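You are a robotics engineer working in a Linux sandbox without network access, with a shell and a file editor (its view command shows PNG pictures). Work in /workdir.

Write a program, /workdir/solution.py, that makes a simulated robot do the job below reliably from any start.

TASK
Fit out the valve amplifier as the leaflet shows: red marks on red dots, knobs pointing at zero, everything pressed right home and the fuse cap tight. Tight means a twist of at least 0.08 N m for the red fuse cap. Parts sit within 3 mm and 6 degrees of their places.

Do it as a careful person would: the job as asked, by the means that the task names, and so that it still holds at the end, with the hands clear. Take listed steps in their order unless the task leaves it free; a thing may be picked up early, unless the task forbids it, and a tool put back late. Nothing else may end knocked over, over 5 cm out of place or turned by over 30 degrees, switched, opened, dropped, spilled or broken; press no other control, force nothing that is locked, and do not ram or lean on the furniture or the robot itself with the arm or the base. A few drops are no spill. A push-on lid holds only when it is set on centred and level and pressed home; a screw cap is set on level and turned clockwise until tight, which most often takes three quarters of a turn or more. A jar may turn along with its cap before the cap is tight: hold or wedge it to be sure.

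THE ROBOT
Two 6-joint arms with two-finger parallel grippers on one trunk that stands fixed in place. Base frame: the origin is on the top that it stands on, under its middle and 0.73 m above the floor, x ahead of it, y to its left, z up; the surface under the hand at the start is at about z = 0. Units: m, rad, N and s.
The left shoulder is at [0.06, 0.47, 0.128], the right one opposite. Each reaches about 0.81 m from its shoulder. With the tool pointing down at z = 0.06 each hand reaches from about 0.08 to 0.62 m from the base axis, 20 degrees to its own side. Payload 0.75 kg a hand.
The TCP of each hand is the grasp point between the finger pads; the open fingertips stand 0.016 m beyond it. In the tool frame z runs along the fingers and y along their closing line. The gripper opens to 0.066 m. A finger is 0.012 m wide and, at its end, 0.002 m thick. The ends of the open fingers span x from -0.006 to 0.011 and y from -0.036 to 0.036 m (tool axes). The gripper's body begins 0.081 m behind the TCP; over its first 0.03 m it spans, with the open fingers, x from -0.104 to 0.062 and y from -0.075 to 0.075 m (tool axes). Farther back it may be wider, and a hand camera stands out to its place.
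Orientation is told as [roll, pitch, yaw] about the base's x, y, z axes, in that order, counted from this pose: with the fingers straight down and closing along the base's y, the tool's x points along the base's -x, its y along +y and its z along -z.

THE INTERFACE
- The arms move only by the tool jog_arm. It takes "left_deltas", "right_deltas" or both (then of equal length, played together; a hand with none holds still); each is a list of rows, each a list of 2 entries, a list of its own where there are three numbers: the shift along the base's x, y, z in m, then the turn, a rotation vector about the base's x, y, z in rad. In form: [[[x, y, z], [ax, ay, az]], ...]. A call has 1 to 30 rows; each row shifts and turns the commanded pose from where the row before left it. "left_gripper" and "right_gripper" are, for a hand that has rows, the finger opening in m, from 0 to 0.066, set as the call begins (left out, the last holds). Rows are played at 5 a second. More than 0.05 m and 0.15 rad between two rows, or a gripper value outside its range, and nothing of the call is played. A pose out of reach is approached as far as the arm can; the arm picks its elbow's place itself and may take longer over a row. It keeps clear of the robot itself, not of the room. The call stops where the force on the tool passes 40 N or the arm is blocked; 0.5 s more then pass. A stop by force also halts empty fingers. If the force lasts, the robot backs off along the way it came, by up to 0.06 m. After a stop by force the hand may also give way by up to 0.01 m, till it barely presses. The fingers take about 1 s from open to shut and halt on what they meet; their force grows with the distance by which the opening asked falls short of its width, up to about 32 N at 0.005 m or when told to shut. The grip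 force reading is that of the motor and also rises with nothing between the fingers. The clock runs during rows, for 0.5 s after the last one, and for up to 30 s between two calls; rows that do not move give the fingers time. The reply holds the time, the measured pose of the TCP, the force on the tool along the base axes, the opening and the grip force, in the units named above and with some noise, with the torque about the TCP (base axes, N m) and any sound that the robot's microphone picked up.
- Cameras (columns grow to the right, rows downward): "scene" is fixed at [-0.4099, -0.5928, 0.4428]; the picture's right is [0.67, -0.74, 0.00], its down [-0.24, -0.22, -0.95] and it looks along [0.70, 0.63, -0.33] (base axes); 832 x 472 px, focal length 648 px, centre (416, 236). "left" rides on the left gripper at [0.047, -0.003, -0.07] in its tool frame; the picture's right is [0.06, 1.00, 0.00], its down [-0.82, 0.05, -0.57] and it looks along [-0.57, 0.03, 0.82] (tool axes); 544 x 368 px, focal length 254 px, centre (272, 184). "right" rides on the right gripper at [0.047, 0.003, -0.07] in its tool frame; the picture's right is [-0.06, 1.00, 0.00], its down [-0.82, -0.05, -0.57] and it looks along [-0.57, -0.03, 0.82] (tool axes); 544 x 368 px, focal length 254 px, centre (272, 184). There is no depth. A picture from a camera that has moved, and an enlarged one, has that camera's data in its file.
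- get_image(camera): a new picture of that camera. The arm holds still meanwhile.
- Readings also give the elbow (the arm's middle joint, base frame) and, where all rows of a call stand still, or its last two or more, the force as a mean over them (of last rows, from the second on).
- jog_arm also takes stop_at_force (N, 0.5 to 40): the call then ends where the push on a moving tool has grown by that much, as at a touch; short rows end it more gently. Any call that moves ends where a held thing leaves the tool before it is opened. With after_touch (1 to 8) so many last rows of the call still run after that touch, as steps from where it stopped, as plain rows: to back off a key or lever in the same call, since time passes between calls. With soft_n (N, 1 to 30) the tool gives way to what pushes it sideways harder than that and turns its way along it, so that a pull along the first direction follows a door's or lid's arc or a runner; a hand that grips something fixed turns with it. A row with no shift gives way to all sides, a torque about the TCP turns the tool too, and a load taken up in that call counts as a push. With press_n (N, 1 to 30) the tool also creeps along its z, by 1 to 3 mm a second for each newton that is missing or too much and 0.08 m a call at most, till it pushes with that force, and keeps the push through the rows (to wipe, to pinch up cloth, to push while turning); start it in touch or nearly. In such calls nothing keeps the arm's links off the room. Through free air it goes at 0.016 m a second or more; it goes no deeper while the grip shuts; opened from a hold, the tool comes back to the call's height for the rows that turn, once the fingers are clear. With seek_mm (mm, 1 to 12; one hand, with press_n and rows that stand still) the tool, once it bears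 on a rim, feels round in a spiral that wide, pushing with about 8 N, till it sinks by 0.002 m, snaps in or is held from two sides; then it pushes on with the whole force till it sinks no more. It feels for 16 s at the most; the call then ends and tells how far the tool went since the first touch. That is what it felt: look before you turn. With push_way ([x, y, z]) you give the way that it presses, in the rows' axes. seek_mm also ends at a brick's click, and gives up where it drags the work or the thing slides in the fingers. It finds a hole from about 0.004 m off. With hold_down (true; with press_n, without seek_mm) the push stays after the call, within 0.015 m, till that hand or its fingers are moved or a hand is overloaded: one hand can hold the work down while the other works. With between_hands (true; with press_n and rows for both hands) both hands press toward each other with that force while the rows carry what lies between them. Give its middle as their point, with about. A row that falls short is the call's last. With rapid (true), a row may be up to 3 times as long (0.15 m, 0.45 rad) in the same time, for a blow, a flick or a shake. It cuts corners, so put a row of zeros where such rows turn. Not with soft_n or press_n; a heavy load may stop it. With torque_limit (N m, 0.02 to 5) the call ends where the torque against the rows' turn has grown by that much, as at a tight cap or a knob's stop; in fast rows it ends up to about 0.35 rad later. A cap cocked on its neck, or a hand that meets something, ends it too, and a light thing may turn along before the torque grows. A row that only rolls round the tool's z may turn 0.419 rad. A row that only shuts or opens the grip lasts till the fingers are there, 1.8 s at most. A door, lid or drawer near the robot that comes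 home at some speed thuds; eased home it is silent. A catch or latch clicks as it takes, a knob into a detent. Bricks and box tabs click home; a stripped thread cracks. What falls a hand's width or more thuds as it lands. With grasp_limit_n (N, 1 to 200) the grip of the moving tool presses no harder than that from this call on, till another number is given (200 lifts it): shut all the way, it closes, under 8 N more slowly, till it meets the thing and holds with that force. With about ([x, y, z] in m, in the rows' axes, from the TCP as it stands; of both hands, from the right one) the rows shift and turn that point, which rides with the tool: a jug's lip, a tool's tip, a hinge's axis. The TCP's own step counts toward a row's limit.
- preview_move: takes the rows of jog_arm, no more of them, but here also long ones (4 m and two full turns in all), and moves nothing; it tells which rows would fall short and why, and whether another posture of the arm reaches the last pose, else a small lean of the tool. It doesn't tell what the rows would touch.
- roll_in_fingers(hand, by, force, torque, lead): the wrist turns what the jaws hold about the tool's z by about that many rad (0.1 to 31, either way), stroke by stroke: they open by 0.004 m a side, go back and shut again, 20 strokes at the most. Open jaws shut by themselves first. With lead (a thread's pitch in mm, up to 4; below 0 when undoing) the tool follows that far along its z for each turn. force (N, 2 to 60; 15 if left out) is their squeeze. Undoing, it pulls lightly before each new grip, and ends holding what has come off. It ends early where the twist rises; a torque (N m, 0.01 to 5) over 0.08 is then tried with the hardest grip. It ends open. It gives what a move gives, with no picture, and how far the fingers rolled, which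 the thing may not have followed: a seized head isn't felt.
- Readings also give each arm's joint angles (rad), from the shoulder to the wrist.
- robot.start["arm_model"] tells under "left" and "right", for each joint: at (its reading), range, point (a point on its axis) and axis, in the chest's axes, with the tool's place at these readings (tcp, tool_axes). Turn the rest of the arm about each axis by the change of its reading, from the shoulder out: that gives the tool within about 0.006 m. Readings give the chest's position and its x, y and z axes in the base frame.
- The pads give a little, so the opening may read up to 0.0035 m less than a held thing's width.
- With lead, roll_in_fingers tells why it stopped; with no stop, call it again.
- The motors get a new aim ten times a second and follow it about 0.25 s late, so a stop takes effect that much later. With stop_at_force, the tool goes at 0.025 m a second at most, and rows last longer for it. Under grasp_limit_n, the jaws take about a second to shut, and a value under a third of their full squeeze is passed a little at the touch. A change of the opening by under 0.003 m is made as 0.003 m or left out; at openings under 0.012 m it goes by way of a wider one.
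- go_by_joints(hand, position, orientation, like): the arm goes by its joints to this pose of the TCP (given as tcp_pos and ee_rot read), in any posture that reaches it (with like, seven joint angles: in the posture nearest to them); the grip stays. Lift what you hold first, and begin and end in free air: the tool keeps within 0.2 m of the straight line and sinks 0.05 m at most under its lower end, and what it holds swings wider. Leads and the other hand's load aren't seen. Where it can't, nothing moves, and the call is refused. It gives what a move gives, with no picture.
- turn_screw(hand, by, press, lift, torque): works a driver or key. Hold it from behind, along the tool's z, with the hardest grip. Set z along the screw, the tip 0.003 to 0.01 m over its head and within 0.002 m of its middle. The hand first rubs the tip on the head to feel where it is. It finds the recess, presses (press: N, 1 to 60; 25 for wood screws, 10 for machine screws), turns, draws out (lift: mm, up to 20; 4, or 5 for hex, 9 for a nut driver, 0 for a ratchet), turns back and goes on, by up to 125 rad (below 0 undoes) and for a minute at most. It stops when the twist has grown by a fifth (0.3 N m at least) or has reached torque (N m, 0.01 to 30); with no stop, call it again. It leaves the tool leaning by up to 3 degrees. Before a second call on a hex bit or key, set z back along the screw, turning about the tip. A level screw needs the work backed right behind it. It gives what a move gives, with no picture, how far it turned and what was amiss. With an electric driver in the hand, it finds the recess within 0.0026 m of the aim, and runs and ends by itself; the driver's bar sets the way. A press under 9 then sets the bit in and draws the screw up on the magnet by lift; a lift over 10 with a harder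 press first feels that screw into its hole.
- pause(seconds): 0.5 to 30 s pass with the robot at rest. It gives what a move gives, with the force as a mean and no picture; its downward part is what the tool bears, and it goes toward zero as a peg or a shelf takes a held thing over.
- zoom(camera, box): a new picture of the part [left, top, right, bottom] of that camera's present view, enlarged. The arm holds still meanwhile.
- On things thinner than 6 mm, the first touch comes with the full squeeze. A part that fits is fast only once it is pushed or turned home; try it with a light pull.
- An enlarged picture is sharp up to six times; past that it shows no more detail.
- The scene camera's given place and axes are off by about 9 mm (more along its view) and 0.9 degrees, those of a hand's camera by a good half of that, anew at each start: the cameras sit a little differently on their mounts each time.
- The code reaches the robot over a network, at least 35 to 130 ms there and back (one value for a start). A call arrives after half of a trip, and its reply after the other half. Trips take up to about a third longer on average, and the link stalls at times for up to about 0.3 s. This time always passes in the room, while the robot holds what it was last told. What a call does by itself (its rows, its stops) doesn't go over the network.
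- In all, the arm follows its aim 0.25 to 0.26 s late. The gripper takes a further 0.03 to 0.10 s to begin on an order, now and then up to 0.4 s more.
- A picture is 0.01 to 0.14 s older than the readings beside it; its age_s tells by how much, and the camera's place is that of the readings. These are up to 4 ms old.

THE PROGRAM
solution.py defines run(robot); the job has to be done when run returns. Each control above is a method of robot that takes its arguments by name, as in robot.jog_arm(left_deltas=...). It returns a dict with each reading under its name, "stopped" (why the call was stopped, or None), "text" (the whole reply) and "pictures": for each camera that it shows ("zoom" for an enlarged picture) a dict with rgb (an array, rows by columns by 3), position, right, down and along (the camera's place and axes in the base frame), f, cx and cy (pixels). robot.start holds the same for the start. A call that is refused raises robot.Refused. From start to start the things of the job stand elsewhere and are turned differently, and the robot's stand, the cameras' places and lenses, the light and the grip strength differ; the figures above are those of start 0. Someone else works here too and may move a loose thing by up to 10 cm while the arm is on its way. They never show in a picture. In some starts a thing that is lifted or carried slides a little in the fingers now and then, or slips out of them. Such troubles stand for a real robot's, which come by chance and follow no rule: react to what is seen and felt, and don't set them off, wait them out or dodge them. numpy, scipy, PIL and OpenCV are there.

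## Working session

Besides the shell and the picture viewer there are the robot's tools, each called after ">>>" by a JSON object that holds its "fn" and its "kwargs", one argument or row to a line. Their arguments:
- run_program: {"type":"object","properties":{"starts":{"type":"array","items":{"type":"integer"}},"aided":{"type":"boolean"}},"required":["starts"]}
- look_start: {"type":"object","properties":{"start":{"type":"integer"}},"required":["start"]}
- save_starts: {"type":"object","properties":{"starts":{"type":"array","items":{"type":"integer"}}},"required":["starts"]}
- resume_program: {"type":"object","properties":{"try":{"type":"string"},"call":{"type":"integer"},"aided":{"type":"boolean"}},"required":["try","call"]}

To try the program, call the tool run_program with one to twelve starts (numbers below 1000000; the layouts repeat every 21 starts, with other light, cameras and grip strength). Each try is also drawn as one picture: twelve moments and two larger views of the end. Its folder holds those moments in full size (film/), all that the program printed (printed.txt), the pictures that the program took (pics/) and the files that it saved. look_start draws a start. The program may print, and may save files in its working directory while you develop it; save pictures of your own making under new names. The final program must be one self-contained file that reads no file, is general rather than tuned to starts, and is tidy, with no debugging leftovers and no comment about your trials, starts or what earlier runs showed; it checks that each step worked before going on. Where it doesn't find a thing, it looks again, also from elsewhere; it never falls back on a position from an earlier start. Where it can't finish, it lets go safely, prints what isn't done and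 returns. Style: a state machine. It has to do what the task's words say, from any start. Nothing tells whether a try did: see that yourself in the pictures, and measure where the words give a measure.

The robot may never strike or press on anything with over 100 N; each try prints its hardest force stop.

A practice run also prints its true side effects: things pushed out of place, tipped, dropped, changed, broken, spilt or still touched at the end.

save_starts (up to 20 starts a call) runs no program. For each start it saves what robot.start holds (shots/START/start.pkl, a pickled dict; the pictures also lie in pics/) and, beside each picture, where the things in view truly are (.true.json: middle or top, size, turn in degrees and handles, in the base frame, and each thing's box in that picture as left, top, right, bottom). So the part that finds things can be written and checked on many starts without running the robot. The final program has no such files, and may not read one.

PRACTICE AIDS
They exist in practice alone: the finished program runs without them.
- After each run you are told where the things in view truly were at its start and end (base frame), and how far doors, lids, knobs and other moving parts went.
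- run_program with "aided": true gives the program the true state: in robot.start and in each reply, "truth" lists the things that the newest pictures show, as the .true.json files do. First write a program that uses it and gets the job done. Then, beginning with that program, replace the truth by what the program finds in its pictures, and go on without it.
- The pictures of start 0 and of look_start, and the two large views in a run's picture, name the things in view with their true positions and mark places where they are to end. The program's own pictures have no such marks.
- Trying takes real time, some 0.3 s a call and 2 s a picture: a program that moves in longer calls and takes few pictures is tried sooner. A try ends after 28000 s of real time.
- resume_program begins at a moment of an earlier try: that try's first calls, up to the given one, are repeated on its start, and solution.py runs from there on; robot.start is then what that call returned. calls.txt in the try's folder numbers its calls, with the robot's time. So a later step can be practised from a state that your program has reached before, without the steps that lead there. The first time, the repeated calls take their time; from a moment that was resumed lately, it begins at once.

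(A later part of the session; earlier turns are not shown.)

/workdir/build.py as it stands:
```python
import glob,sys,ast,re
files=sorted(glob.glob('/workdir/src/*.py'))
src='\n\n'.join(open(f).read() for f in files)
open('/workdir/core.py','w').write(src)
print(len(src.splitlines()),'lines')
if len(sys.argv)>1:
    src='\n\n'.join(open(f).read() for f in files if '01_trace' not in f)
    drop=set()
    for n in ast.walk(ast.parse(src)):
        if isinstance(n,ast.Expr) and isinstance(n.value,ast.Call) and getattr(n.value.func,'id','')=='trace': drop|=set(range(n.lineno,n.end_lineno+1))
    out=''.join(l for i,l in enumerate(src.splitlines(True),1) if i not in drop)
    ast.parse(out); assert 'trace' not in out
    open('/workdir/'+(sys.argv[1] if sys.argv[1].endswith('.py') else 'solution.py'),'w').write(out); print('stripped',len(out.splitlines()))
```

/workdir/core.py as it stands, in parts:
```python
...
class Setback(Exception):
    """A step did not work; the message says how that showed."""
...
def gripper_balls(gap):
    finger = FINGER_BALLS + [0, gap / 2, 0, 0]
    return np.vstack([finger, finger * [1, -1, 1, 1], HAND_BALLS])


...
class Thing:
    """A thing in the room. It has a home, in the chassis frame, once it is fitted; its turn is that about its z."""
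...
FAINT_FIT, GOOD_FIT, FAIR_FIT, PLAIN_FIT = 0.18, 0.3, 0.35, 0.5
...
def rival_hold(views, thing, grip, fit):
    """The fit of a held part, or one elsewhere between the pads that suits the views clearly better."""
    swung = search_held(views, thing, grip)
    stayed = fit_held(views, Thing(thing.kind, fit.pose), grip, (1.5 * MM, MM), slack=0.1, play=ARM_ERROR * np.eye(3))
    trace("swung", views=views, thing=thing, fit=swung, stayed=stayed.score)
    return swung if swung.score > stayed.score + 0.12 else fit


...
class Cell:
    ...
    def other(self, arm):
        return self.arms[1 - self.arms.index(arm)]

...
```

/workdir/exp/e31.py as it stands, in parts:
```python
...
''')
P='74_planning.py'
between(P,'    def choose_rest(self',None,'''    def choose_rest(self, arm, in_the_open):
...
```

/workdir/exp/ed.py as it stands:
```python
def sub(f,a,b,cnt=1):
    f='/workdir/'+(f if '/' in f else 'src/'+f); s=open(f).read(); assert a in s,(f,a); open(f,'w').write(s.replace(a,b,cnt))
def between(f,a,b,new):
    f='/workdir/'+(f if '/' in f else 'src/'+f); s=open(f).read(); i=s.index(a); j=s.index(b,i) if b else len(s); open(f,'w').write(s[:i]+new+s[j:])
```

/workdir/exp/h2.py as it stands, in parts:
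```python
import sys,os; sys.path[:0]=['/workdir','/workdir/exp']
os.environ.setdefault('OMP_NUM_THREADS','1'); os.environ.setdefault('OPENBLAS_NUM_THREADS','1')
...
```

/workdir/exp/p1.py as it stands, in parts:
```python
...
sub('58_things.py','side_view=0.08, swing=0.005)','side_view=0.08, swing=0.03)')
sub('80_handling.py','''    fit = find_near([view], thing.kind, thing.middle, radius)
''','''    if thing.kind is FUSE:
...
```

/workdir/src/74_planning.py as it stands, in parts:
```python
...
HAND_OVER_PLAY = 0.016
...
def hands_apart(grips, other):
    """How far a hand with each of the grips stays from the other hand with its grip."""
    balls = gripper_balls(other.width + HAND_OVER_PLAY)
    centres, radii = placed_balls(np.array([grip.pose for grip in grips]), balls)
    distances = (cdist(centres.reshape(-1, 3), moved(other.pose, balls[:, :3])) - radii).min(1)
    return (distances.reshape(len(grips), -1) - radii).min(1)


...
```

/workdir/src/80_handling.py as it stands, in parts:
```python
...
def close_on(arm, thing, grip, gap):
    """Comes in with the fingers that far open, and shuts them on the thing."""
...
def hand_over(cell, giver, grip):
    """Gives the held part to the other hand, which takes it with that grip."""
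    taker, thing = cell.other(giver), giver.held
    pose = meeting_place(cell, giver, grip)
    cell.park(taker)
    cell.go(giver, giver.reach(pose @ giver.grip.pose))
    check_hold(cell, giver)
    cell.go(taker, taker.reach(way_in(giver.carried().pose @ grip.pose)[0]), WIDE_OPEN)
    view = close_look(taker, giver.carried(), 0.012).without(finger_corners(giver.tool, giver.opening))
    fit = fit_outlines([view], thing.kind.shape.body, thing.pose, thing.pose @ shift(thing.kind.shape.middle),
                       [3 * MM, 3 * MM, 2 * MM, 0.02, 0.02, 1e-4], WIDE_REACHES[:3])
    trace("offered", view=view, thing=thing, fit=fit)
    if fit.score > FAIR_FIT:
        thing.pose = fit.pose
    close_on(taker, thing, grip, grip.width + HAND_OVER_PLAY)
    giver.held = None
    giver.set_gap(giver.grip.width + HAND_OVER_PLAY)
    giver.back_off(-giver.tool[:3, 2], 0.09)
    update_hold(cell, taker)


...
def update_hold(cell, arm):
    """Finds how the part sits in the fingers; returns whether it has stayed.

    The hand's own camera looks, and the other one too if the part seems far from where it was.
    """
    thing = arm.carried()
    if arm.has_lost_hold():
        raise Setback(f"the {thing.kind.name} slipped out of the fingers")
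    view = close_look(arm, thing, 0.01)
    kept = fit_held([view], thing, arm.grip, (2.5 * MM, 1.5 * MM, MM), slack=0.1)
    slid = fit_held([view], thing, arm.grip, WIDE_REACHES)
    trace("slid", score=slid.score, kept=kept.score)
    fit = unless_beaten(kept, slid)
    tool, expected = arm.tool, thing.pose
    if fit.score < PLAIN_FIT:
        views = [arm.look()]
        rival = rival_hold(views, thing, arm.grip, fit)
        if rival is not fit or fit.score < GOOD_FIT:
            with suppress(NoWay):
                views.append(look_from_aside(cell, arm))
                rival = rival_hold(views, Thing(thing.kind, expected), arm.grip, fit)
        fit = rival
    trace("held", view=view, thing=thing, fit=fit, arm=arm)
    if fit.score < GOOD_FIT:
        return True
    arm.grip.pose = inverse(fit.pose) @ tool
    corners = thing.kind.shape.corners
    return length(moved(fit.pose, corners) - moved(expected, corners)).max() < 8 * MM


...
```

```bash
cd /workdir; cat src/90_job.py
```

```text
# ------------------------------------------------------------------------------------------------
# The job as a state machine. Each state does one thing, checks it, and names the next state.
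# ------------------------------------------------------------------------------------------------

SETBACKS_PER_STEP = 14
SEATED = 1.5 * MM
# A picture that makes no sense can also fail in the arithmetic.
FAULTS = Setback, ValueError, IndexError, TypeError, ArithmeticError, cv2.error


class State(Enum):
    CALIBRATE = auto()
    FIND_CHASSIS = auto()
    SURVEY = auto()
    SEARCH = auto()
    CHOOSE = auto()
    LOCATE = auto()
    DRAW_CLEAR = auto()
    TAKE = auto()
    CARRY = auto()
    SET_DOWN = auto()
    HAND_OVER = auto()
    BRING = auto()
    ALIGN = auto()
    PRESS = auto()
    RELEASE = auto()
    SEAT = auto()
    SCREW = auto()
    CHECK = auto()
    PRESS_HOME = auto()
    RECOVER = auto()
    FINISH = auto()
    END = auto()


class Job:
    """Setbacks, legs of the way and draws are counted for each step, fumbles and lowerings since a part was last taken."""

    def __init__(self, robot):
        self.cell = Cell(robot)
        self.steps = list(STEPS)
        self.state = State.CALIBRATE
        self.calibrated = self.surveyed = self.searched = False
        self.setbacks = self.legs = self.draws = self.fumbles = self.lowerings = 0
        self.thing = self.last_had = self.drawing = self.plan = self.insertion = self.error = None

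    @property
    def lacking(self):
        """The kinds of things of which fewer are known than there are."""
        known = [thing.kind for thing in self.cell.things]
        return [kind for group in INVENTORY for kind in group if known.count(kind) < group.count(kind)]

    def run(self):
        while self.state is not State.END:
            trace("state", job=self)
            try:
                self.state = getattr(self, self.state.name.lower())()
            except FAULTS as setback:
                self.note(setback)
                self.state = State.CHOOSE if isinstance(setback, Slid) else State.RECOVER
                if self.setbacks > SETBACKS_PER_STEP:
                    self.state = State.FINISH

    def note(self, setback):
        print(f"{self.state.name}: {setback}")
        trace("setback", setback=setback, job=self)
        self.setbacks += 1
        self.fumbles += not isinstance(setback, Slid)
        self.cell.unrest = min(0.4 * self.setbacks, 1.6)
        self.surveyed &= not isinstance(setback, Missing)

    # Getting to know the cell

    def calibrate(self):
        self.cell.calibrate()
        self.calibrated = True
        return State.SURVEY

    def find_chassis(self):
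        cell = self.cell
        arm = cell.other(cell.holder) if cell.holder else cell.nearest(place(cell.chassis))
        cell.park(cell.other(arm))
        cell.find_chassis(arm, CALIBRATED)
        return State.CHOOSE

    def survey(self):
        self.cell.survey()
        if self.lacking and self.setbacks < 2:
            raise Missing(self.lacking[0])
        self.surveyed, self.searched, self.fumbles = True, False, 0
        return State.CHOOSE

    def search(self):
        self.searched = True
        thing = search_near(self.cell, self.last_had.kind, self.last_had.middle)
        if thing:
            self.cell.things.append(thing)
            self.surveyed, self.fumbles = True, 0
        return State.CHOOSE

    # Getting a part to its place

    def choose(self):
        cell = self.cell
        if not self.steps:
            return State.FINISH
        if self.insertion and self.thing.home is not None:
            self.insertion.chassis = self.insertion.watched = cell.chassis
            self.insertion.watch()
            return State.CHECK
        if self.fumbles >= 3 and not cell.holder and self.thing in cell.loose(self.steps[0].kind):
            raise cell.refute(self.thing)
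        if not self.surveyed:
            lost = self.last_had and self.last_had.kind in self.lacking
            return State.SEARCH if lost and not self.searched else State.SURVEY
        if cell.holder:
            self.plan = Plan(cell, self.thing, self.steps[0])
            return State.CARRY if self.fumbles < 3 else State.SET_DOWN
        things = cell.loose(self.steps[0].kind)
        if not things:
            raise Missing(self.steps[0].kind)
        self.thing = things[cell.varied(np.array([0.2 * lean(thing.pose) - 2 * thing.perched for thing in things])).argmin()]
        return State.LOCATE

    def locate(self):
        cell, thing = self.cell, self.thing
        blocks = cell.loose(VALVE_BLOCK) if thing.kind in PLUG_INS and not upright(thing.pose) else []
        for target in [*blocks, thing]:
            view = locate(cell, target)
        if thing.kind is not self.steps[0].kind:
            return State.CHOOSE
        if thing.kind.shape.marks:
            find_mark(cell, thing, view)
        else:
            thing.turn_known = True
        if upright(thing.pose) and not thing.turn_known:
            raise Setback(f"the mark of the {thing.kind.name} does not show")
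        self.last_had = thing
        self.drawing = choose_draw(cell, thing) if self.draws < 2 + self.setbacks else None
        return State.DRAW_CLEAR if self.drawing else State.TAKE

    def draw_clear(self):
        arm, hook, draw = self.drawing
        self.draws += 1
        draw_clear(self.cell, arm, self.thing, hook, draw)
        return State.LOCATE

    def take(self):
        self.plan = Plan(self.cell, self.thing, self.steps[0])
        arm, grip = self.plan.choose_grip()
        take(self.cell, arm, self.thing, grip)
        self.fumbles, self.lowerings, self.searched = 0, 0, False
        return State.CARRY

    def carry(self):
        return (State.SET_DOWN, State.BRING, State.HAND_OVER)[self.plan.costs_ahead(self.cell.holder).argmin()]

    def set_down(self):
        arm = self.cell.holder
        self.lowerings += 1
        set_down(self.cell, arm, self.plan.choose_rest(arm, in_the_open=self.lowerings > 3))
        self.count_leg()
        return State.CHOOSE

    def hand_over(self):
        arm = self.cell.holder
        hand_over(self.cell, arm, self.plan.choose_taking(arm))
        self.count_leg()
        return State.CARRY

    def count_leg(self):
        self.fumbles = 0
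        self.legs += 1
        if self.legs > 4:
            raise Setback(f"the {self.thing.kind.name} has been passed on again and again")

    def bring(self):
        arm = self.cell.holder
        self.insertion = Insertion(self.cell, arm, self.plan.choose_home(arm))
        self.insertion.arrive()
        return State.ALIGN

    # Fitting it

    def align(self):
        self.insertion.align()
        return State.PRESS

    def press(self):
        if self.insertion.press() or not self.insertion.draw_out():
            return State.RELEASE
        self.insertion.try_anew()
        return State.ALIGN

    def release(self):
        self.thing.home = self.insertion.home
        let_go(self.cell, self.insertion.arm)
        self.cell.set_chassis(self.cell.chassis)
        return State.CHECK

    def seat(self):
        self.insertion.seatings += 1
        seat_cap(self.cell, self.thing, self.error[2, 3])
        self.insertion.watch()
        return State.CHECK

    def screw(self):
        screw_tight(self.cell, self.thing, max(self.error[2, 3], 0), self.insertion.easy_twists)
        self.insertion.presses += 1
        self.insertion.watch()
        return State.CHECK

    def check(self):
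        insertion, kind = self.insertion, self.thing.kind
        self.error = error = insertion.inspect()
        insertion.looks += 1
        if error is None and not insertion.snapped:
            if insertion.looks >= 3:
                self.insertion = None
                raise self.cell.refute(self.thing)
            raise Setback(f"the {kind.name} does not show in its place")
        if kind.snaps_in and not insertion.snapped and error[2, 3] > PAST_RIM * kind.depth:
            self.thing.pose, self.thing.home, self.insertion = self.thing.pose @ error, None, None
            raise Setback(f"the {kind.name} stands on the rim of its place")
        if kind is CAP and error[2, 3] > CAP_ON_RIM and insertion.seatings <= self.setbacks:
            return State.SEAT
        if kind is CAP and not insertion.presses:
            return State.SCREW
        seated = error is None or error[2, 3] < SEATED
        if insertion.presses < 2 and not (seated and (insertion.snapped or insertion.presses or kind is FUSE)):
            return State.SCREW if kind is CAP else State.PRESS_HOME
        if not seated and error[2, 3] > 2 * SEATED:
            print(f"Not done: the {kind.name} stands {error[2, 3] / MM:.0f} mm proud.")
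        trace("done", job=self)
        self.steps.pop(0)
        self.thing = self.last_had = self.insertion = None
        self.setbacks = self.legs = self.draws = self.fumbles = self.cell.unrest = 0
        return State.CHOOSE

    def press_home(self):
        self.insertion.press_home(max(self.error[2, 3], 0))
        self.insertion.watch()
        return State.CHECK

    # Setbacks, and the end

    def recover(self):
        """Frees both hands from what they touch, and forgets a part that has slipped out."""
        cell = self.cell
        for arm in cell.arms:
            if arm.has_lost_hold():
                cell.things.remove(arm.carried())
                arm.held, self.surveyed = None, False
        if self.insertion and self.insertion.at_its_place and not self.insertion.draw_out():
            return State.RELEASE
        for arm in cell.arms:
            if cell.room(arm) < 0.015:
                if not arm.held and arm.gap < MM:
                    arm.set_gap(arm.opening + 0.012)
                arm.back_off(UP if arm.held else -arm.tool[:3, 2])
        return State.FIND_CHASSIS if self.calibrated else State.CALIBRATE

    def finish(self):
        cell = self.cell
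        for action in [self.free_hands, self.put_away, *(partial(cell.park, arm) for arm in cell.arms)]:
            for _ in range(3):
                try:
                    action()
                    break
                except FAULTS as setback:
                    self.note(setback)
        print("Not done: " + ", ".join(step.kind.name for step in self.steps) if self.steps else "All parts are fitted.")
        return State.END

    def free_hands(self):
        if self.recover() is State.RELEASE:
            self.release()

    def put_away(self):
        """Sets a part that is still held down wherever it can rest."""
        arm = self.cell.holder
        if arm:
            set_down(self.cell, arm, self.plan.choose_rest(arm, in_the_open=True))


def run(robot):
    Job(robot).run()
```

```bash
cd /workdir; cat src/40_space.py; cat src/58_things.py
```

```text
# ------------------------------------------------------------------------------------------------
# Free space. The robot is a set of balls, everything else a set of boxes and cylinders.
# ------------------------------------------------------------------------------------------------

# Balls as x, y, z and radius in the tool's frame; a finger's y counts from its pad.
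FINGER_BALLS = MM * np.array([
    [-1.5, 1, 14, 2.5], [6.5, 1, 14, 2.5], [-2, 2.5, 6, 4], [7, 2.5, 6, 4], [-5, 5.5, -5, 6], [9, 5.5, -5, 6],
    [-9, 9.5, -18, 9], [12, 9.5, -18, 9], [-13, 13, -33, 12], [15, 13, -33, 12],
    [-16, 17, -50, 14], [18, 17, -50, 14], [0, 20, -64, 16]])
HAND_BALLS = MM * np.array(
    [[x, y, -99, 22] for x in (-7, 9) for y in (-58, -30, 0, 30, 58)]
    + [[-93, y, -98, 15] for y in (-14, 14)]
    + [[51, 0, -73, 12], [35, 0, -80, 12], [-45, 0, -115, 24], [-82, -14, -123, 30], [-82, 14, -123, 30],
       [0, 0, -135, 36], [0, 0, -170, 42], [0, 0, -205, 50]])
FOREARM_BALLS = MM * np.array([[0, 0, z, 38] for z in (0, 50, 100, 150, 200, 250)])
UPPER_ARM_BALLS = MM * np.array([[0, 0, 300, 40]])


@dataclass
class Solid:
    """A box about the middle of its pose or, if round, a cylinder along its z."""
    pose: np.ndarray
    half: tuple
    round: bool = False

    def distance(self, points):
        local = np.abs((points - place(self.pose)) @ self.pose[:3, :3])
        if self.round:
            excess = np.stack([np.hypot(local[..., 0], local[..., 1]) - self.half[0],
                               local[..., 2] - self.half[2]], -1)
        else:
            excess = local - self.half
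        return length(np.maximum(excess, 0)) + np.minimum(excess.max(-1), 0)

    def at(self, pose):
        return Solid(pose @ self.pose, self.half, self.round)

    @property
    def corners(self):
        x, y, z = self.half
        return moved(self.pose, lathe([(-z, x), (z, x)], sides=12) if self.round else brick((-x, x), (-y, y), (-z, z)))

    def balls(self):
        """Small balls that stand for the solid when it is carried."""
        points = np.stack(grid(*(np.linspace(-half, half, int(half / 0.02) + 2) for half in self.half)), -1)
        if self.round:
            points[:, :2] *= self.half[0] / np.maximum(length(points[:, :2]), self.half[0])[:, None]
        return np.column_stack([moved(self.pose, points), np.full(len(points), 3 * MM)])


def box(low, high):
    low, high = np.array(low, float), np.array(high, float)
    return Solid(shift((low + high) / 2), tuple((high - low) / 2))


def cylinder(radius, bottom, top, x=0.0, y=0.0):
    return Solid(shift([x, y, (bottom + top) / 2]), (radius, radius, (top - bottom) / 2), True)


def rod(start, end, radius):
    way = np.subtract(end, start)
    pose = shift(start) @ turn("z", np.arctan2(way[1], way[0])) @ turn("y", np.arctan2(length(way[:2]), way[2]))
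    return cylinder(radius, 0, length(way)).at(pose)


TABLE = box([-2, -2, -1], [2, 2, 0])
ROBOT_BODY = [cylinder(0.055, 0, 0.09), rod([0, 0, 0.05], [-0.22, 0, 0.75], 0.035),
              *(cylinder(radius, 0, top, *shoulder_of(side)[:2]) for side in SIDES.values()
                for radius, top in ((0.113, 0.095), (0.06, 0.2)))]
WORK_LIMITS = [box([0.70, -2, 0], [2, 2, 2]), box([-2, 0.62, 0], [2, 2, 2])]


def gripper_balls(gap):
    finger = FINGER_BALLS + [0, gap / 2, 0, 0]
    return np.vstack([finger, finger * [1, -1, 1, 1], HAND_BALLS])


def placed_balls(poses, balls):
    return moved(poses, balls[:, :3]), balls[:, 3]


def clearance(centres, radii, solids):
    """The least distance between balls (... x n x 3) and solids."""
    least = np.full(centres.shape[:-2], np.inf)
    flat = centres.reshape(-1, *centres.shape[-2:])
    if not len(flat):
        return least
    low, high = flat.min(0), flat.max(0)
    middles, reach = (low + high) / 2, length(high - low) / 2 + radii + 0.05
    for solid in solids:
        near = solid.distance(middles) < reach
        if near.any():
            least = np.minimum(least, (solid.distance(centres[..., near, :]) - radii[near]).min(-1))
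    return np.minimum(least, 0.05)


def arm_clearance(arm, joints, solids, gap, load=None):
    """The least distance of an arm, and of the balls of its load, from the solids."""
    frames = link_poses(arm.side, joints)
    balls = gripper_balls(gap) if load is None else np.vstack([gripper_balls(gap), load])
    groups = [placed_balls(frames[6], balls), placed_balls(frames[2], FOREARM_BALLS), placed_balls(frames[1], UPPER_ARM_BALLS)]
    centres, radii = zip(*groups)
    return clearance(np.concatenate(centres, -2), np.concatenate(radii), solids)


def arm_solids(arm, joints):
    """An arm as an obstacle for the other one."""
    frames = link_poses(arm.side, joints)
    hand = [box([-0.03, -0.08, -0.125], [0.035, 0.08, -0.07]), box([-0.11, -0.04, -0.155], [0, 0.04, -0.095]),
            box([0.02, -0.015, -0.09], [0.065, 0.015, -0.06]), cylinder(0.05, -0.24, -0.11),
            box([-0.025, -arm.gap / 2 - 0.032, -0.07], [0.027, arm.gap / 2 + 0.032, -0.02]),
            box([-0.014, -arm.gap / 2 - 0.016, -0.02], [0.017, arm.gap / 2 + 0.016, 0.016])]
    return ([solid.at(frames[6]) for solid in hand]
            + [rod(place(frames[1]), place(frames[2]), 0.07), rod(place(frames[2]), place(frames[3]), 0.045)])


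def sampled(path, step=0.03):
    legs = [np.linspace(a, b, int(np.abs(b - a).max() / step) + 2) for a, b in zip(path, path[1:])]
    return np.vstack(legs)


def travel(first, last):
    """A measure of the time between two postures."""
    return length((last - first) * [1.5, 1.5, 1.2, 0.7, 0.8, 0.6])


def drawn_in(joints, share):
    """The posture with the wrist drawn up and toward the shoulder, the hand leaning as before."""
    change = share * (np.array([-0.45, 1.5]) - joints[1:3])
    return joints + [0, change[0], change[1], 0, -change.sum() * np.cos(joints[3]), 0]


def explore(arm, start, goal, free, random):
    """A free joint path found by growing a tree from each end, or None."""
    trees = [[start]], [[goal]]
    for attempt in range(400):
        own, other = trees[attempt % 2], trees[1 - attempt % 2]
        scatter = random.normal(size=6) * [0.3, 0.2, 0.25, 0.6, 0.4, 0.8] * random.uniform(0.1, 1.2) ** 2
        aim = arm.within_range(drawn_in(own[random.integers(len(own))][-1], random.uniform(0, 0.8) ** 2) + scatter)
        branch, meeting = (min(tree, key=lambda twig: travel(twig[-1], aim)) for tree in (own, other))
        if free([branch[-1], aim]):
            own.append([*branch, aim])
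            if free([aim, meeting[-1]]):
                path = (own[-1] + meeting[::-1])[::-1 if attempt % 2 else 1]
                for index in range(len(path) - 2, 0, -1):
                    if free([path[index - 1], path[index + 1]]):
                        del path[index]
    return None


def routes(arm, goal, solids, gap, load, random):
    """Yields free joint paths from where the arm is to the goal, each with the pace that suits it."""
    start = arm.joints
    ends = arm_clearance(arm, np.array([start, goal]), solids, gap, load) - 1.5 * MM

    def free(path):
        joints = sampled(path)
        needed = np.minimum(ends[0] + 2 * margin * travel(start, joints), ends[1] + 2 * margin * travel(goal, joints))
        return all(np.all(arm_clearance(arm, joints[::step], solids, gap, load) >= np.minimum(needed[::step], margin))
                   for step in (6, 1))

    options = [[]] + [[drawn_in((start + goal) / 2, share)] for share in (0.3, 0.6, 1.0)]
    options += [[drawn_in(start, a), drawn_in(goal, b)] for a in (0.2, 0.5, 1.0) for b in (0.2, 0.5, 1.0)]
    paths = sorted((np.array([start, *arm.within_range(np.reshape(option, (-1, 6))), goal]) for option in options),
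                   key=lambda path: travel(path[:-1], path[1:]).sum())
    for margin, pace in ((0.02, 1.0), (0.009, 0.4)):
        yield from ((path[1:], pace) for path in itertools.islice(filter(free, paths), 2))
        path = explore(arm, start, goal, free, random)
        if path is not None:
            yield path[1:], 0.6 * pace
# ------------------------------------------------------------------------------------------------
# The kinds of things, how they rest and how they are held
# ------------------------------------------------------------------------------------------------

@dataclass
class Stance:
    """A way to rest: the pose over the point of the table under the middle, and the turns that look unlike.

    Below the floor the thing is hidden in a block. The odds are less than one for a rare stance.
    """
    pose: np.ndarray
    turns: np.ndarray
    floor: float
    odds: float


def stance(shape, leaning=0.0, turns=(0.0,), lowest=0.0, floor=-1.0, odds=1.0, axis="x"):
    pose = turn(axis, leaning * DEG) @ shift(-shape.middle * UP)
    return Stance(shift(UP * (lowest - moved(pose, shape.corners)[:, 2].min())) @ pose, np.array(turns), floor, odds)


def raised(shape, heights=(BLOCK_TOP, PLATE), turns=(0.0,)):
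    """Upright stances on top of the block or the chassis."""
    return [stance(shape, 0, turns, height, odds=0.85) for height in heights]


@dataclass
class Hold:
    """A grip across the z axis, in mm: its height, how far the TCP stands back, the thing's width.

    The fingertips stay above the lowest height.
    """
    height: float
    back: float
    width: float
    azimuth: float = 0.0
    cost: float = 0.0
    lowest: float = -99.0


@dataclass(eq=False)
class Kind:
    """A kind of thing.

    perches: further stances, on or against the block or the chassis, in which it may end when it falls
    spot: the look and the radius of the patch by which it is noticed from afar
    depth: the way from its first touch at its place till it is home
    stop: the height over home at which the hand's push ends; below zero for a part that snaps in
    push: the most force that it gets on that way
    headroom: how far over its place it is brought first
    side_view: how far from its axis the holding hand's camera has to be to see it well
    swing: how far it may swing between the pads from one look to the next
    sides: from how many sides round its z axis it can be gripped in the same way
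    """
    name: str
    shape: Shape
    solids: list
    stances: list
    spot: tuple
    holds: list = field(default_factory=list)
    perches: list = field(default_factory=list)
    depth: float = 0.0
    stop: float = -3 * MM
    push: float = 0.0
    headroom: float = 0.03
    side_view: float = 1e-6
    swing: float = 0.1
    sides: int = 24

    @property
    def snaps_in(self):
        return self.stop < 0

    @cached_property
    def balls(self):
        return np.vstack([solid.balls() for solid in self.solids])

    @cached_property
    def tips(self):
        """The lowest points of a part, which meet its place first."""
        corners = self.shape.corners
        return corners[corners[:, 2] < corners[:, 2].min() + 0.1 * MM]

    @cached_property
    def size(self):
        return length(np.ptp(self.shape.corners, axis=0))


def plug_in(name, shape, radius, top, leaning, look, holds):
    stances = [stance(shape, lowest=BLOCK_TOP - 16 * MM, floor=BLOCK_TOP - 0.5 * MM), stance(shape, leaning, circle(36))]
    holds = [Hold(height, back, width, cost=cost + (back / 13) ** 2 / 2, lowest=lowest)
             for height, width, cost, lowest in holds for back in (0, 6, 10)]
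    perches = [stance(shape, angle, circle(24), lowest, odds=0.85) for lowest, angles in
               ((0.0, (25, 45, 70, 110, 135)), (BLOCK_TOP, (70, 90, 110)), (PLATE, (75, 90, 105))) for angle in angles]
    perches += raised(shape, (BLOCK_TOP, PLATE + 1.5 * MM))
    return Kind(name, shape, [cylinder(radius, 0, top), cylinder(0.011, -0.016, 0)], stances, (look, 0.02), holds, perches,
                depth=16 * MM, push=29.0, side_view=0.06)


def knob(name, shape, radius):
    holds = [Hold(height, back, 2 * radius, cost=cost, lowest=3)
             for height, back, cost in ((12, 8, 0.0), (13, 10, 0.2), (15, 11, 0.5))]
    return Kind(name, shape, [cylinder(radius * MM, 0, 0.019)], [stance(shape)], ("bright", radius * MM), holds,
                raised(shape), depth=10 * MM, push=29.0, swing=0.05)


SMALL_VALVE = plug_in("small valve", SMALL_VALVE_SHAPE, 0.015, 0.073, 91, "dark",
                      [(40, 28, 0, 22), (53, 28, 0.2, 22)])
LARGE_VALVE = plug_in("large valve", LARGE_VALVE_SHAPE, 0.0194, 0.091, 86, "dark", [(54, 38.8, 0, 22), (10, 30.6, 2, -99)])
CAPACITOR = plug_in("capacitor", CAPACITOR_SHAPE, 0.0168, 0.062, 90, "blue", [(24, 33.6, 0.4, 12), (33, 33.6, 0, 12), (46, 33.6, 0.2, 12)])
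FUSE = Kind("fuse", FUSE_SHAPE, [cylinder(3.2 * MM, 0, 0.032)],
            [stance(FUSE_SHAPE, lowest=5 * MM, floor=FUSE_BLOCK_TOP), stance(FUSE_SHAPE, 90, circle(36)[:18], odds=0.5),
             stance(FUSE_SHAPE, odds=0.4)],
            ("bright", 0.005), [Hold(27, 11, 6.3)], depth=22 * MM, stop=9 * MM, push=5.0, side_view=0.08, swing=0.03)
CAP = Kind("fuse cap", CAP_SHAPE, [cylinder(0.011, 0, 0.022)], [stance(CAP_SHAPE)], ("red", 0.011),
           [Hold(14, 6, 21.6)], raised(CAP_SHAPE), depth=6 * MM, stop=MM, push=5.0, swing=0.02)
LARGE_KNOB, SMALL_KNOB = knob("large knob", LARGE_KNOB_SHAPE, 15.8), knob("small knob", SMALL_KNOB_SHAPE, 10.8)
GUARD = Kind("guard", GUARD_SHAPE, [box([-0.081, -0.032, -0.011], [0.081, 0.032, 0.1065]),
                                    box([-0.024, -0.006, 0.1065], [0.024, 0.006, 0.132])],
             [stance(GUARD_SHAPE, 0, circle(48)[:24]), stance(GUARD_SHAPE, 90, circle(48)),
              stance(GUARD_SHAPE, 90, circle(48), odds=0.8, axis="y")], ("dark", 0.05),
             [Hold(125, 4, 12), Hold(125, 5, 48, 90 * DEG, cost=0.5)], raised(GUARD_SHAPE, [PLATE + 1.5 * MM], circle(48)[:24]),
             depth=11 * MM, push=31.0, headroom=0.1, sides=2)
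VALVE_BLOCK = Kind("valve block", VALVE_BLOCK_SHAPE, [box([-0.062, -0.062, 0], [0.062, 0.062, BLOCK_TOP])],
                   [stance(VALVE_BLOCK_SHAPE, 0, circle(48)[:12])], ("wood", 0.06))
FUSE_BLOCK = Kind("fuse block", FUSE_BLOCK_SHAPE, [box([-0.02, -0.02, 0], [0.02, 0.02, FUSE_BLOCK_TOP])],
                  [stance(FUSE_BLOCK_SHAPE, 0, circle(32)[:8])], ("wood", 0.02))
LEAFLET = Kind("leaflet", LEAFLET_SHAPE,
               [box([-0.215, -0.1, -0.01], [0.215, 0.1, 0.012]),
                box([-0.215, 0, -0.2], [0.215, 0.332, 0.005]).at(shift([0, -0.096, 0]) @ turn("x", 54 * DEG))],
               [stance(LEAFLET_SHAPE, 0, DEG * np.arange(-110, -69, 2.0), 2 * MM)], ("bright", 0.1))
CAMERA_ON_TOOL = np.array([0.047, 0.0, -0.07])
FINGERTIP = MM * np.array([[-4, 0, 16], [9, 0, 16]])
PLUG_INS = SMALL_VALVE, LARGE_VALVE, CAPACITOR
KNOBS = LARGE_KNOB, SMALL_KNOB
LOOK_ALIKES = {SMALL_VALVE: LARGE_VALVE, LARGE_VALVE: SMALL_VALVE, SMALL_KNOB: LARGE_KNOB, LARGE_KNOB: SMALL_KNOB}


def holes_for(kind, things):
    """The mouths of the blocks' holes in which a kind of part can stand."""
    block, holes = (FUSE_BLOCK, [UP * FUSE_BLOCK_TOP]) if kind is FUSE else (VALVE_BLOCK, BLOCK_HOLES)
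    return [hole for thing in things if thing.kind is block for hole in moved(flattened(thing.pose), holes)]


@dataclass(eq=False)
class Thing:
    """A thing in the room. It has a home, in the chassis frame, once it is fitted; its turn is that about its z."""
    kind: Kind
    pose: np.ndarray
    home: np.ndarray = None
    turn_known: bool = False

    @property
    def middle(self):
        return place(self.pose, self.kind.shape.middle)

    @property
    def perched(self):
        """Whether it rests higher than it would on the table or in its block."""
        usual = [place(rest.pose, self.kind.shape.middle)[2] for rest in self.kind.stances if upright(rest.pose) == upright(self.pose)]
        return bool(self.kind.perches and self.middle[2] > max(usual, default=0) + 6 * MM)

    @property
    def solids(self):
        return [solid.at(self.pose) for solid in self.kind.solids]

    @property
    def bodies(self):
        """The corners of each piece that can hide something."""
        return [moved(self.pose, piece.corners) for piece in self.kind.shape.body]


@dataclass
class Step:
    """A part and its place in the chassis frame; the turns are those that will do there."""
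    kind: Kind
    home: np.ndarray
    turns: np.ndarray = field(default_factory=lambda: np.zeros(1))

    @property
    def homes(self):
        return self.home @ turn("z", self.turns)


STEPS = [Step(SMALL_VALVE, shift([*VALVE_SOCKETS[0], SOCKET_TOP])),
         Step(SMALL_VALVE, shift([*VALVE_SOCKETS[1], SOCKET_TOP])),
         Step(LARGE_VALVE, shift([*VALVE_SOCKETS[2], SOCKET_TOP])),
         Step(CAPACITOR, shift([*CAPACITOR_SOCKET, SOCKET_TOP])),
         Step(FUSE, shift([*FUSE_HOLDER, PLATE - 11 * MM]), circle(24)),
         Step(CAP, shift([*FUSE_HOLDER, PLATE + 5 * MM]), circle(24)),
         Step(LARGE_KNOB, shift([*SHAFTS[0], PLATE + 2 * MM])),
         Step(SMALL_KNOB, shift([*SHAFTS[1], PLATE + 2 * MM])),
         Step(GUARD, shift([*JACKS.mean(0), PLATE + MM]), circle(2))]


@dataclass
class Grip:
    """The tool's pose in a thing's frame, the open fingers' least gap, the thing's width, and its place along the pads."""
    pose: np.ndarray
    gap: float
    cost: float
    width: float = 0.0
    back: float = 0.0
    lost: bool = False


def grips_at(kind, hold):
    """The grips of a hold that keep the hand clear of the part.

    A grip costs more if it leans, or if the hand's camera would see the part only from its end.
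    """
    tilt, gap = DEG * np.arange(-135, 136, 7.5), hold.width * MM + 0.009
    poses = shift(UP * hold.height * MM) @ pointing(hold.azimuth, tilt, 0) @ shift(-UP * hold.back * MM)
    costs = hold.cost + 0.6 * (tilt / (45 * DEG)) ** 2
    costs += 4 * np.maximum(1 - length(place(poses, CAMERA_ON_TOOL)[:, :2]) / kind.side_view, 0).clip(max=0.5)
    room = clearance(*placed_balls(poses, gripper_balls(gap + 0.008)), kind.solids)
    good = (room > 2 * MM) & (moved(poses, FINGERTIP)[..., 2].min(1) > hold.lowest * MM)
    return [Grip(pose, gap, cost, hold.width * MM, hold.back * MM) for pose, cost in zip(poses[good], costs[good])]


def rim_grips():
    """Grips on the edge of the guard's roof, by which it can be turned round while it lies on its side."""
    along, tilt, roll = grid([-0.03, 0, 0.03], DEG * np.arange(-45, 46, 15), circle(2))
    edges = shift(np.outer(along, [1, 0, 0]) + MM * np.array([0, 28, 105.5])) @ turn("x", -90 * DEG)
    costs = 2 + 30 * np.abs(along) + 0.6 * (tilt / (45 * DEG)) ** 2
    return [Grip(pose, 0.013, cost, 2 * MM, 8 * MM)
            for pose, cost in zip(edges @ pointing(0, tilt, roll) @ shift(-UP * 8 * MM), costs)]


@cache
def grips_for(kind):
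    """All grips on a kind of part: those from one side, then the same from each other side."""
    grips = [grip for hold in kind.holds for grip in grips_at(kind, hold)] + (rim_grips() if kind is GUARD else [])
    return [replace(grip, pose=side @ grip.pose) for side in turn("z", circle(kind.sides)) for grip in grips]


def presses_for(kind):
    """The poses in which the fingertips, nearly shut, bear on the top of a part."""
    azimuth, tilt, roll = grid(circle(8), DEG * np.array([0, 10, 20, 30]), circle(12))
    poses = shift(UP * kind.shape.corners[:, 2].max()) @ pointing(azimuth, tilt, roll) @ shift(-FINGERTIP.mean(0))
    return [Grip(pose, 4 * MM, (angle / (15 * DEG)) ** 2) for pose, angle in zip(poses, tilt)]
```

```bash
cd /workdir; cat > exp/e17a.py <<'EOF'
import sys; sys.path.insert(0,'/workdir/exp')
from ed import *
sub('74_planning.py', '''    """How far a hand with each of the grips stays from the other hand with its grip."""
    balls = gripper_balls(other.width + HAND_OVER_PLAY)
''', '''    """How far a hand with each of the grips stays from the other hand with its grip, be their fingers open or shut."""
    balls = np.unique(np.vstack([gripper_balls(other.width + play) for play in (0, HAND_OVER_PLAY)]), axis=0)
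''', 1)
sub('80_handling.py', '''                rival = rival_hold(views, Thing(thing.kind, expected), arm.grip, fit)
        fit = rival
''', '''                from_both = rival_hold(views, Thing(thing.kind, expected), arm.grip, fit)
                rival = from_both if from_both.score > GOOD_FIT else rival
        fit = rival
''', 1)
sub('80_handling.py', '''    if fit.score > FAIR_FIT:
        thing.pose = fit.pose
    close_on(taker''', '''    if fit.score < FAIR_FIT:
        raise Setback(f"the {thing.kind.name} does not show before the other hand")
    thing.pose = fit.pose
    close_on(taker''', 1)
EOF
python3 exp/e17a.py; python3 build.py; cat src/56_fitting.py | sed -n 95,161p; cat exp/h2.py
```

```text
3249 lines
        rows = []
        for index, view in enumerate(views):
            view = view.taken_from(shift(play @ x[6:]) @ view.pose) if index else view
            line = outline(view, pieces, current @ inverse(frame) @ pose, spacing, floor=floor)
            if len(line.owners) >= 4:
                offsets, strengths, scale = edge_candidates(view, pieces, line, reach)
                local = moved(inverse(current), line.points)
                nudged = [view.project(moved(frame @ motion(x[:6] + 1e-5 * nudge), local)) for nudge in np.eye(6)]
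                slopes = np.einsum("knd,nd->nk", nudged - line.pixels, line.normals) / 1e-5 / scale[:, None]
                slopes = np.hstack([slopes, -slopes[:, :3] @ frame[:3, :3].T @ play * (index > 0)])
                rows.append((offsets, strengths, slopes, line.owners, np.maximum(0.2 * MM, 0.6 / scale)))
        if not rows:
            return Fit(pose, 0.0, np.zeros(len(pieces)), np.zeros(len(pieces)), np.zeros(3))
        offsets, strengths, slopes, owners, noise = map(np.concatenate, zip(*rows))
        change = np.zeros(9)
        for share in np.geomspace(1 / 2, 1 / 6, 8):
            blur = np.maximum(noise, reach * share)
            belief = strengths * np.exp(-0.5 * ((offsets - (slopes @ change)[:, None]) / blur[:, None]) ** 2)
            total = belief.sum(1) + 1e-9
            trust = 0.3 * weights[owners] * total / (total + 0.15) / blur ** 2
            normal = slopes.T @ (slopes * trust[:, None]) + np.diag(1 / doubt ** 2)
            change = np.linalg.solve(normal, slopes.T @ (trust * (belief * offsets).sum(1) / total) - x / doubt ** 2)
        x = x + change
    misses = (offsets - (slopes @ change)[:, None]) / (1.6 * noise[:, None])
    hits = (strengths * np.exp(-0.5 * misses ** 2)).max(1)
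    amount = np.bincount(owners, minlength=len(pieces)) * spacing
    support = np.bincount(owners, hits, len(pieces)) * spacing / (amount + 1e-9)
    score = (support * amount) @ weights / (amount @ weights)
    return Fit(frame @ motion(x) @ inverse(frame) @ pose, score, support, amount, play @ x[6:])


def scan_outline(view, pieces, poses, shifts, cell, hiders=None, floor=-1.0, spacing=None):
    """How strongly edges support each pose moved by each shift: poses by shifts, in metres of outline."""
    weights = np.array([piece.weight for piece in pieces])
    spacing = spacing or 1.5 * cell
    scale = view.focal / length(place(poses[0]) - place(view.pose))
    step = max(1.0, 0.7 * cell * scale)
    logs = view.logs(0.6 * step)
    scores = np.zeros((len(poses), len(shifts)))
    for index, pose in enumerate(poses):
        line = outline(view, pieces, pose, spacing, hiders, floor)
        if len(line.owners):
            pixels = view.project(line.points[:, None] + shifts)
            normals = step * line.normals[:, None]
            drop = contrast(pieces, line.owners, sample(logs, pixels - normals) - sample(logs, pixels + normals))
            gain = drop * np.abs(drop) / (drop ** 2 + CLEAR_EDGE ** 2) * view.shows_well(pixels)
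            scores[index] = spacing * weights[line.owners] @ (np.maximum(gain, -0.3) - 0.15)
    return scores


def likeliest(shape, poses, shifts, scores, count):
    """The shifted poses that scored best in a scan, each some way from those that did better."""
    rows, columns = np.unravel_index(np.argsort(-scores, axis=None)[:1500], scores.shape)
    guesses, chosen = shift(shifts[columns]) @ poses[rows], []
    while len(guesses) and len(chosen) < count:
        chosen.append(guesses[0])
        ends = moved(guesses, [shape.corners.min(0), shape.corners.max(0)])
        guesses = guesses[length(ends - ends[0]).max(1) > 7 * MM]
    return chosen


def best_turn(views, shape, pose, floor=-1.0, turns=circle(72)):
    """The pose turned about its own z so that the marks fit best."""
    poses = pose @ turn("z", turns)
    scores = sum(scan_outline(view, shape.marks, poses, np.zeros((1, 3)), 0.8 * MM, shape.pieces, floor)[:, 0]
                 for view in views)
    return poses[scores.argmax()]
import sys,os; sys.path[:0]=['/workdir','/workdir/exp']
os.environ.setdefault('OMP_NUM_THREADS','1'); os.environ.setdefault('OPENBLAS_NUM_THREADS','1')
import core
from core import *
from dev import *
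import copyreg, traceback, resource, builtins
cv2.setNumThreads(1)
NAMES={'small valve':SMALL_VALVE,'large valve':LARGE_VALVE,'blue can capacitor':CAPACITOR,'red fuse cap':CAP,'large cream knob':LARGE_KNOB,'small cream knob':SMALL_KNOB,'valve guard':GUARD,'beech valve block':VALVE_BLOCK,'beech fuse block':FUSE_BLOCK,'ceramic fuse':FUSE,'leaflet':LEAFLET}
TRUE={k.name:n for n,k in NAMES.items()}
COL={'dark':(0,255,0),'bright':(0,200,255),'red':(255,255,0),'blue':(255,255,0),'wood':(0,80,255),'cream':(255,0,255),'any':(255,0,255)}
class T: n=0; robot=None; f=None; base=0; job=None; seen={}; marks=[]; handled=None
KINDS={k.name:k for k in NAMES.values()}
def kind_named(n): return KINDS[n]
copyreg.pickle(Kind,lambda k:(kind_named,(k.name,)))
def link_from(r,snaps): l=Link.__new__(Link); l.snaps=snaps; l.readings=r; return l
copyreg.pickle(Link,lambda l:(link_from,(slim(l.readings),l.snaps)))
def ncall(): return len(T.robot.calls)+T.base
def now(): return '[%d|%.0f]'%(ncall(),T.robot.t)
def n6(pose): x=numbers(pose); return np.r_[x[:3]*1000,np.degrees(x[3:])].round(1)
def shot(v,tag,things=(),label='',chassis=None,floor=-1):
    im=np.ascontiguousarray((255*(v.rgb/255)**0.75*(0.75+0.25*v.free[...,None])).astype(np.uint8))
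    def dot(p,c,r=0.7): cv2.circle(im,(int(p[0]*16),int(p[1]*16)),int(r*16),c,-1,cv2.LINE_AA,4)
    for pieces,pose in things:
        L=outline(v,pieces,pose,2*MM if len(things)==1 else 5*MM,floor=floor)
        for p,o in zip(L.pixels,L.owners): dot(p,COL[pieces[o].look])
    if chassis is not None:
        for p in v.project(moved(chassis,SPOT_PLACES)):
            if abs(p).max()<2000: dot(p,(255,128,0))
    T.n+=1; cv2.putText(im,'%d %s %s'%(T.n,tag,label),(3,14),0,0.5,(255,255,0),1,cv2.LINE_AA)
    os.makedirs('t',exist_ok=True); cv2.imwrite('t/%03d.jpg'%T.n,im[...,::-1],[1,88]); return T.n
def keep(**k):
    if T.f is None: T.f=open('records.pkl','wb')
    pickle.dump(dict(k,call=ncall(),truth=dict(T.robot.truth)),T.f); T.f.flush()
def true_rel(kind,home):
    """true pose of the part against its home: mm x y z, yaw, tilt"""
    tr=T.robot.truth
    if TRUE[kind.name] not in tr or 'amplifier chassis' not in tr: return ''
    c=tr['amplifier chassis'][0]; C=on_table(*c['centre'][:2],np.radians(c['yaw'])); want=place(home,kind.shape.middle)
    t=min(tr[TRUE[kind.name]],key=lambda t:length(place(inverse(C),t['centre'])-want))
    return 'TRUE %s yaw %.0f tilt %.0f'%(((place(inverse(C),t['centre'])-want)*1000).round(0),np.degrees(wrapped(np.radians(t['yaw']-c['yaw']))),t['tilt'])
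def hook(name,k,r):
    if name in('jog_arm',) and (r.get('stopped') or r.get('heard')): P(now(),'!!',r.get('stopped') or '',r.get('heard') or '')
    j=T.job; busy=TRUE[j.thing.kind.name] if j and j.thing else None
    if j and j.cell.holder: T.handled=busy
    if name not in('start','get_image','zoom'): return
    for n,ts in T.robot.fresh.items():
        if 'key' in n: continue
        old=T.seen.setdefault(n,[]); used=set()
        dist=lambda t,o: length(np.subtract(t['centre'],o['centre']))+0.0008*abs(np.degrees(wrapped(np.radians(t['yaw']-o['yaw']))))
        for t in sorted(ts,key=lambda t:min([dist(t,o) for o in old]+[9])):
            d=[dist(t,o)+9*(i in used) for i,o in enumerate(old)]
            if len(old)<(2 if n=='small valve' else 1) and (not d or min(d)>0.02): used.add(len(old)); old.append(t); continue
            i=int(np.argmin(d)); used.add(i); mine=n==T.handled
            if d[i]>0.0035 and not mine: P(now(),'MOVED',n,old[i]['centre'],old[i]['yaw'],old[i]['tilt'],'->',t['centre'],t['yaw'],t['tilt'])
            if d[i]>0.0035 or mine: old[i]=t
        if n==T.handled and not j.cell.holder and not j.insertion and j.state is State.LOCATE: T.handled=None
def trace(tag,**k):
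    if 'fit' in k:
        f,th=k['fit'],k['thing']; views=k.get('views') or [k['view']]
        pieces=th.kind.shape.pieces if len(f.support)==len(th.kind.shape.pieces) else th.kind.shape.body
        ns=[shot(v,tag,[(pieces,f.pose)],'%s %.2f'%(th.kind.name,f.score),chassis=k.get('chassis')) for v in views]
        arm=k.get('arm')
        keep(tag=tag,n=ns,views=[pack(v) for v in views],kind=th.kind.name,prior=th.pose,pose=f.pose,score=f.score,grip=arm and arm.grip and vars(arm.grip).copy(),chassis=k.get('chassis'))
        extra=''
        if 'error' in k:
            extra=' marks %s ERR %s %s'%(T.marks[-2:],n6(k['error']@shift(UP*th.kind.shape.corners[:,2].min()*(tag=='measure'))),true_rel(th.kind,T.job.insertion.home))
        if tag=='mark': i=len(th.kind.shape.body); extra=' mark %.2f %.0f'%(f.support[i],f.amount[i]*1000)
        if tag=='swung': extra=' (stayed %.2f)'%k['stayed']
        if tag=='held': extra=' (slid %.2f kept %.2f)'%T.slid
        P(now(),tag,ns,th.kind.name,'%.2f'%f.score,'d',n6(inverse(th.pose)@f.pose),extra)
    elif tag=='seek':
        a=k['arm']
        if k['before']: T.tool=a.tool
        else: P(now(),'SEEK moved',((place(a.tool)-place(T.tool))*1000).round(1),np.degrees(rotation_vector(a.tool@inverse(T.tool))).round(1))
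    elif tag=='slid': T.slid=(k['score'],k['kept'])
    elif tag=='marks': T.marks=T.marks[-1:]+[k['count']]
    elif tag=='push':
        a=k['arm']; P('   push F%.0f left %.1f'%(k['force'],k['left']*1000),(k['miss']*1000).round(1),a.reading('wrist_force'),k['reply']['stopped'] or '',k['reply'].get('heard') or '')
    elif tag=='grip':
        g=k['grip']; z=g.pose[:3,2]; P(now(),'grip',k['arm'].name,'cost %.2f h%.0f w%.0f tilt %.0f eye'%(k['cost'],place(g.pose,UP*g.back)[2]*1000,g.width*1000,np.degrees(np.arccos(-z[2]))),(place(g.pose@k['arm'].mount)*1000).round())
    elif tag=='closed':
        a=k['arm']; P(now(),'closed %.1f gap %.0f F %.1f miss'%(a.opening*1000,k['gap']*1000,a.reading('finger_force')),n6(inverse(k['target'])@a.tool))
    elif tag=='above rest':
        a=k['arm']; P(now(),tag,n6(inverse(k['rest'])@a.carried().pose))
    elif tag=='state':
        j=k['job']; os.makedirs('cp',exist_ok=True); pickle.dump(j,open('cp/%d.pkl'%ncall(),'wb')); P(now(),'==',j.state.name,j.steps[0].kind.name if j.steps else '','cpu %.0f'%time.process_time())
    elif tag=='setback':
        e=k['setback']; tb=traceback.extract_tb(e.__traceback__)
        P(now(),'SETBACK',k['job'].state.name,type(e).__name__,e,'|',' '.join('%s:%d'%(f.name,f.lineno) for f in tb[1:]))
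    elif tag=='done':
        j=k['job']; P(now(),'DONE',j.thing.kind.name,'legs',j.legs+1,'snapped',j.insertion.snapped,'presses',j.insertion.presses,'tries',j.insertion.tries,true_rel(j.thing.kind,j.thing.home))
    elif tag=='chassis':
        c=T.robot.truth.get('amplifier chassis'); P(now(),tag,k['arm'].name,k['count'],None if k['chassis'] is None else n6(k['chassis']),c and (c[0]['centre'],c[0]['yaw']))
    elif tag=='identify': P('   identify',[q.name for q in k['kinds']],np.sort(k['scores'],1)[:,::-1][:,:4].round(2).tolist())
    elif tag=='survey':
        c=k['cell']; ns=[shot(v,tag,[(t.kind.shape.body,t.pose) for t in c.things]) for v in k['views']]
        keep(tag=tag,n=ns,views=[pack(v) for v in k['views']],chassis=c.chassis,things=[(t.kind.name,t.pose,t.home) for t in c.things]); o=[]
        for th in c.things:
            tr=[np.array(t['centre']) for t in T.seen.get(TRUE[th.kind.name],[])]
            if th.home is None: o.append('%s %s'%(th.kind.name,'%.0f'%(min(length(th.middle-x) for x in tr)*1000) if tr else (th.middle*1000).round()))
        P(now(),tag,ns[0],ns[-1],'; '.join(o),'clutter',len(c.clutter))
    else: P(now(),tag,' '.join('%s=%s'%(a,round(float(b),3) if isinstance(b,(float,np.floating)) else b) for a,b in k.items()))
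core.trace=trace
core.print=lambda *a: P(now(),'PRINT',*a) if a[0].startswith(('Not','All')) else None
def finish(robot):
    robot.get_image(camera='scene')
    a=T.job.cell.arms
    for arm in a: arm.look()
    P(now(),'END cpu %.0f rss %.0f'%(time.process_time(),resource.getrusage(0).ru_maxrss/1024))
    for s in STEPS: P('   FINAL',s.kind.name,true_rel(s.kind,s.home))
@guarded
def full(robot):
    T.robot=robot; robot.hook=hook; hook('start',{},robot.start); T.job=Job(robot); T.job.run(); finish(robot)
def resumed(run,call,prepare=None):
    @guarded
    def go(robot):
        T.robot=robot; T.base=call; robot.hook=hook
        T.job=j=pickle.load(open('/workdir/runs/%s/cp/%d.pkl'%(run,call),'rb')); j.cell.link.robot=robot
        if prepare: prepare(j)
        j.run(); finish(robot)
    return go
def custom(run,call,f):
    @guarded
    def go(robot):
        T.robot=robot; T.base=call; robot.hook=hook
        T.job=j=pickle.load(open('/workdir/runs/%s/cp/%d.pkl'%(run,call),'rb')); j.cell.link.robot=robot
        f(j)
    return go
def start_number(): return int(os.getcwd().split('start')[-1].split('_')[0])
def part(steps_for):
    @guarded
    def go(robot):
        T.robot=robot; robot.hook=hook; hook('start',{},robot.start); T.job=Job(robot); T.job.steps=steps_for(start_number()); T.job.run(); finish(robot)
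    return go
```

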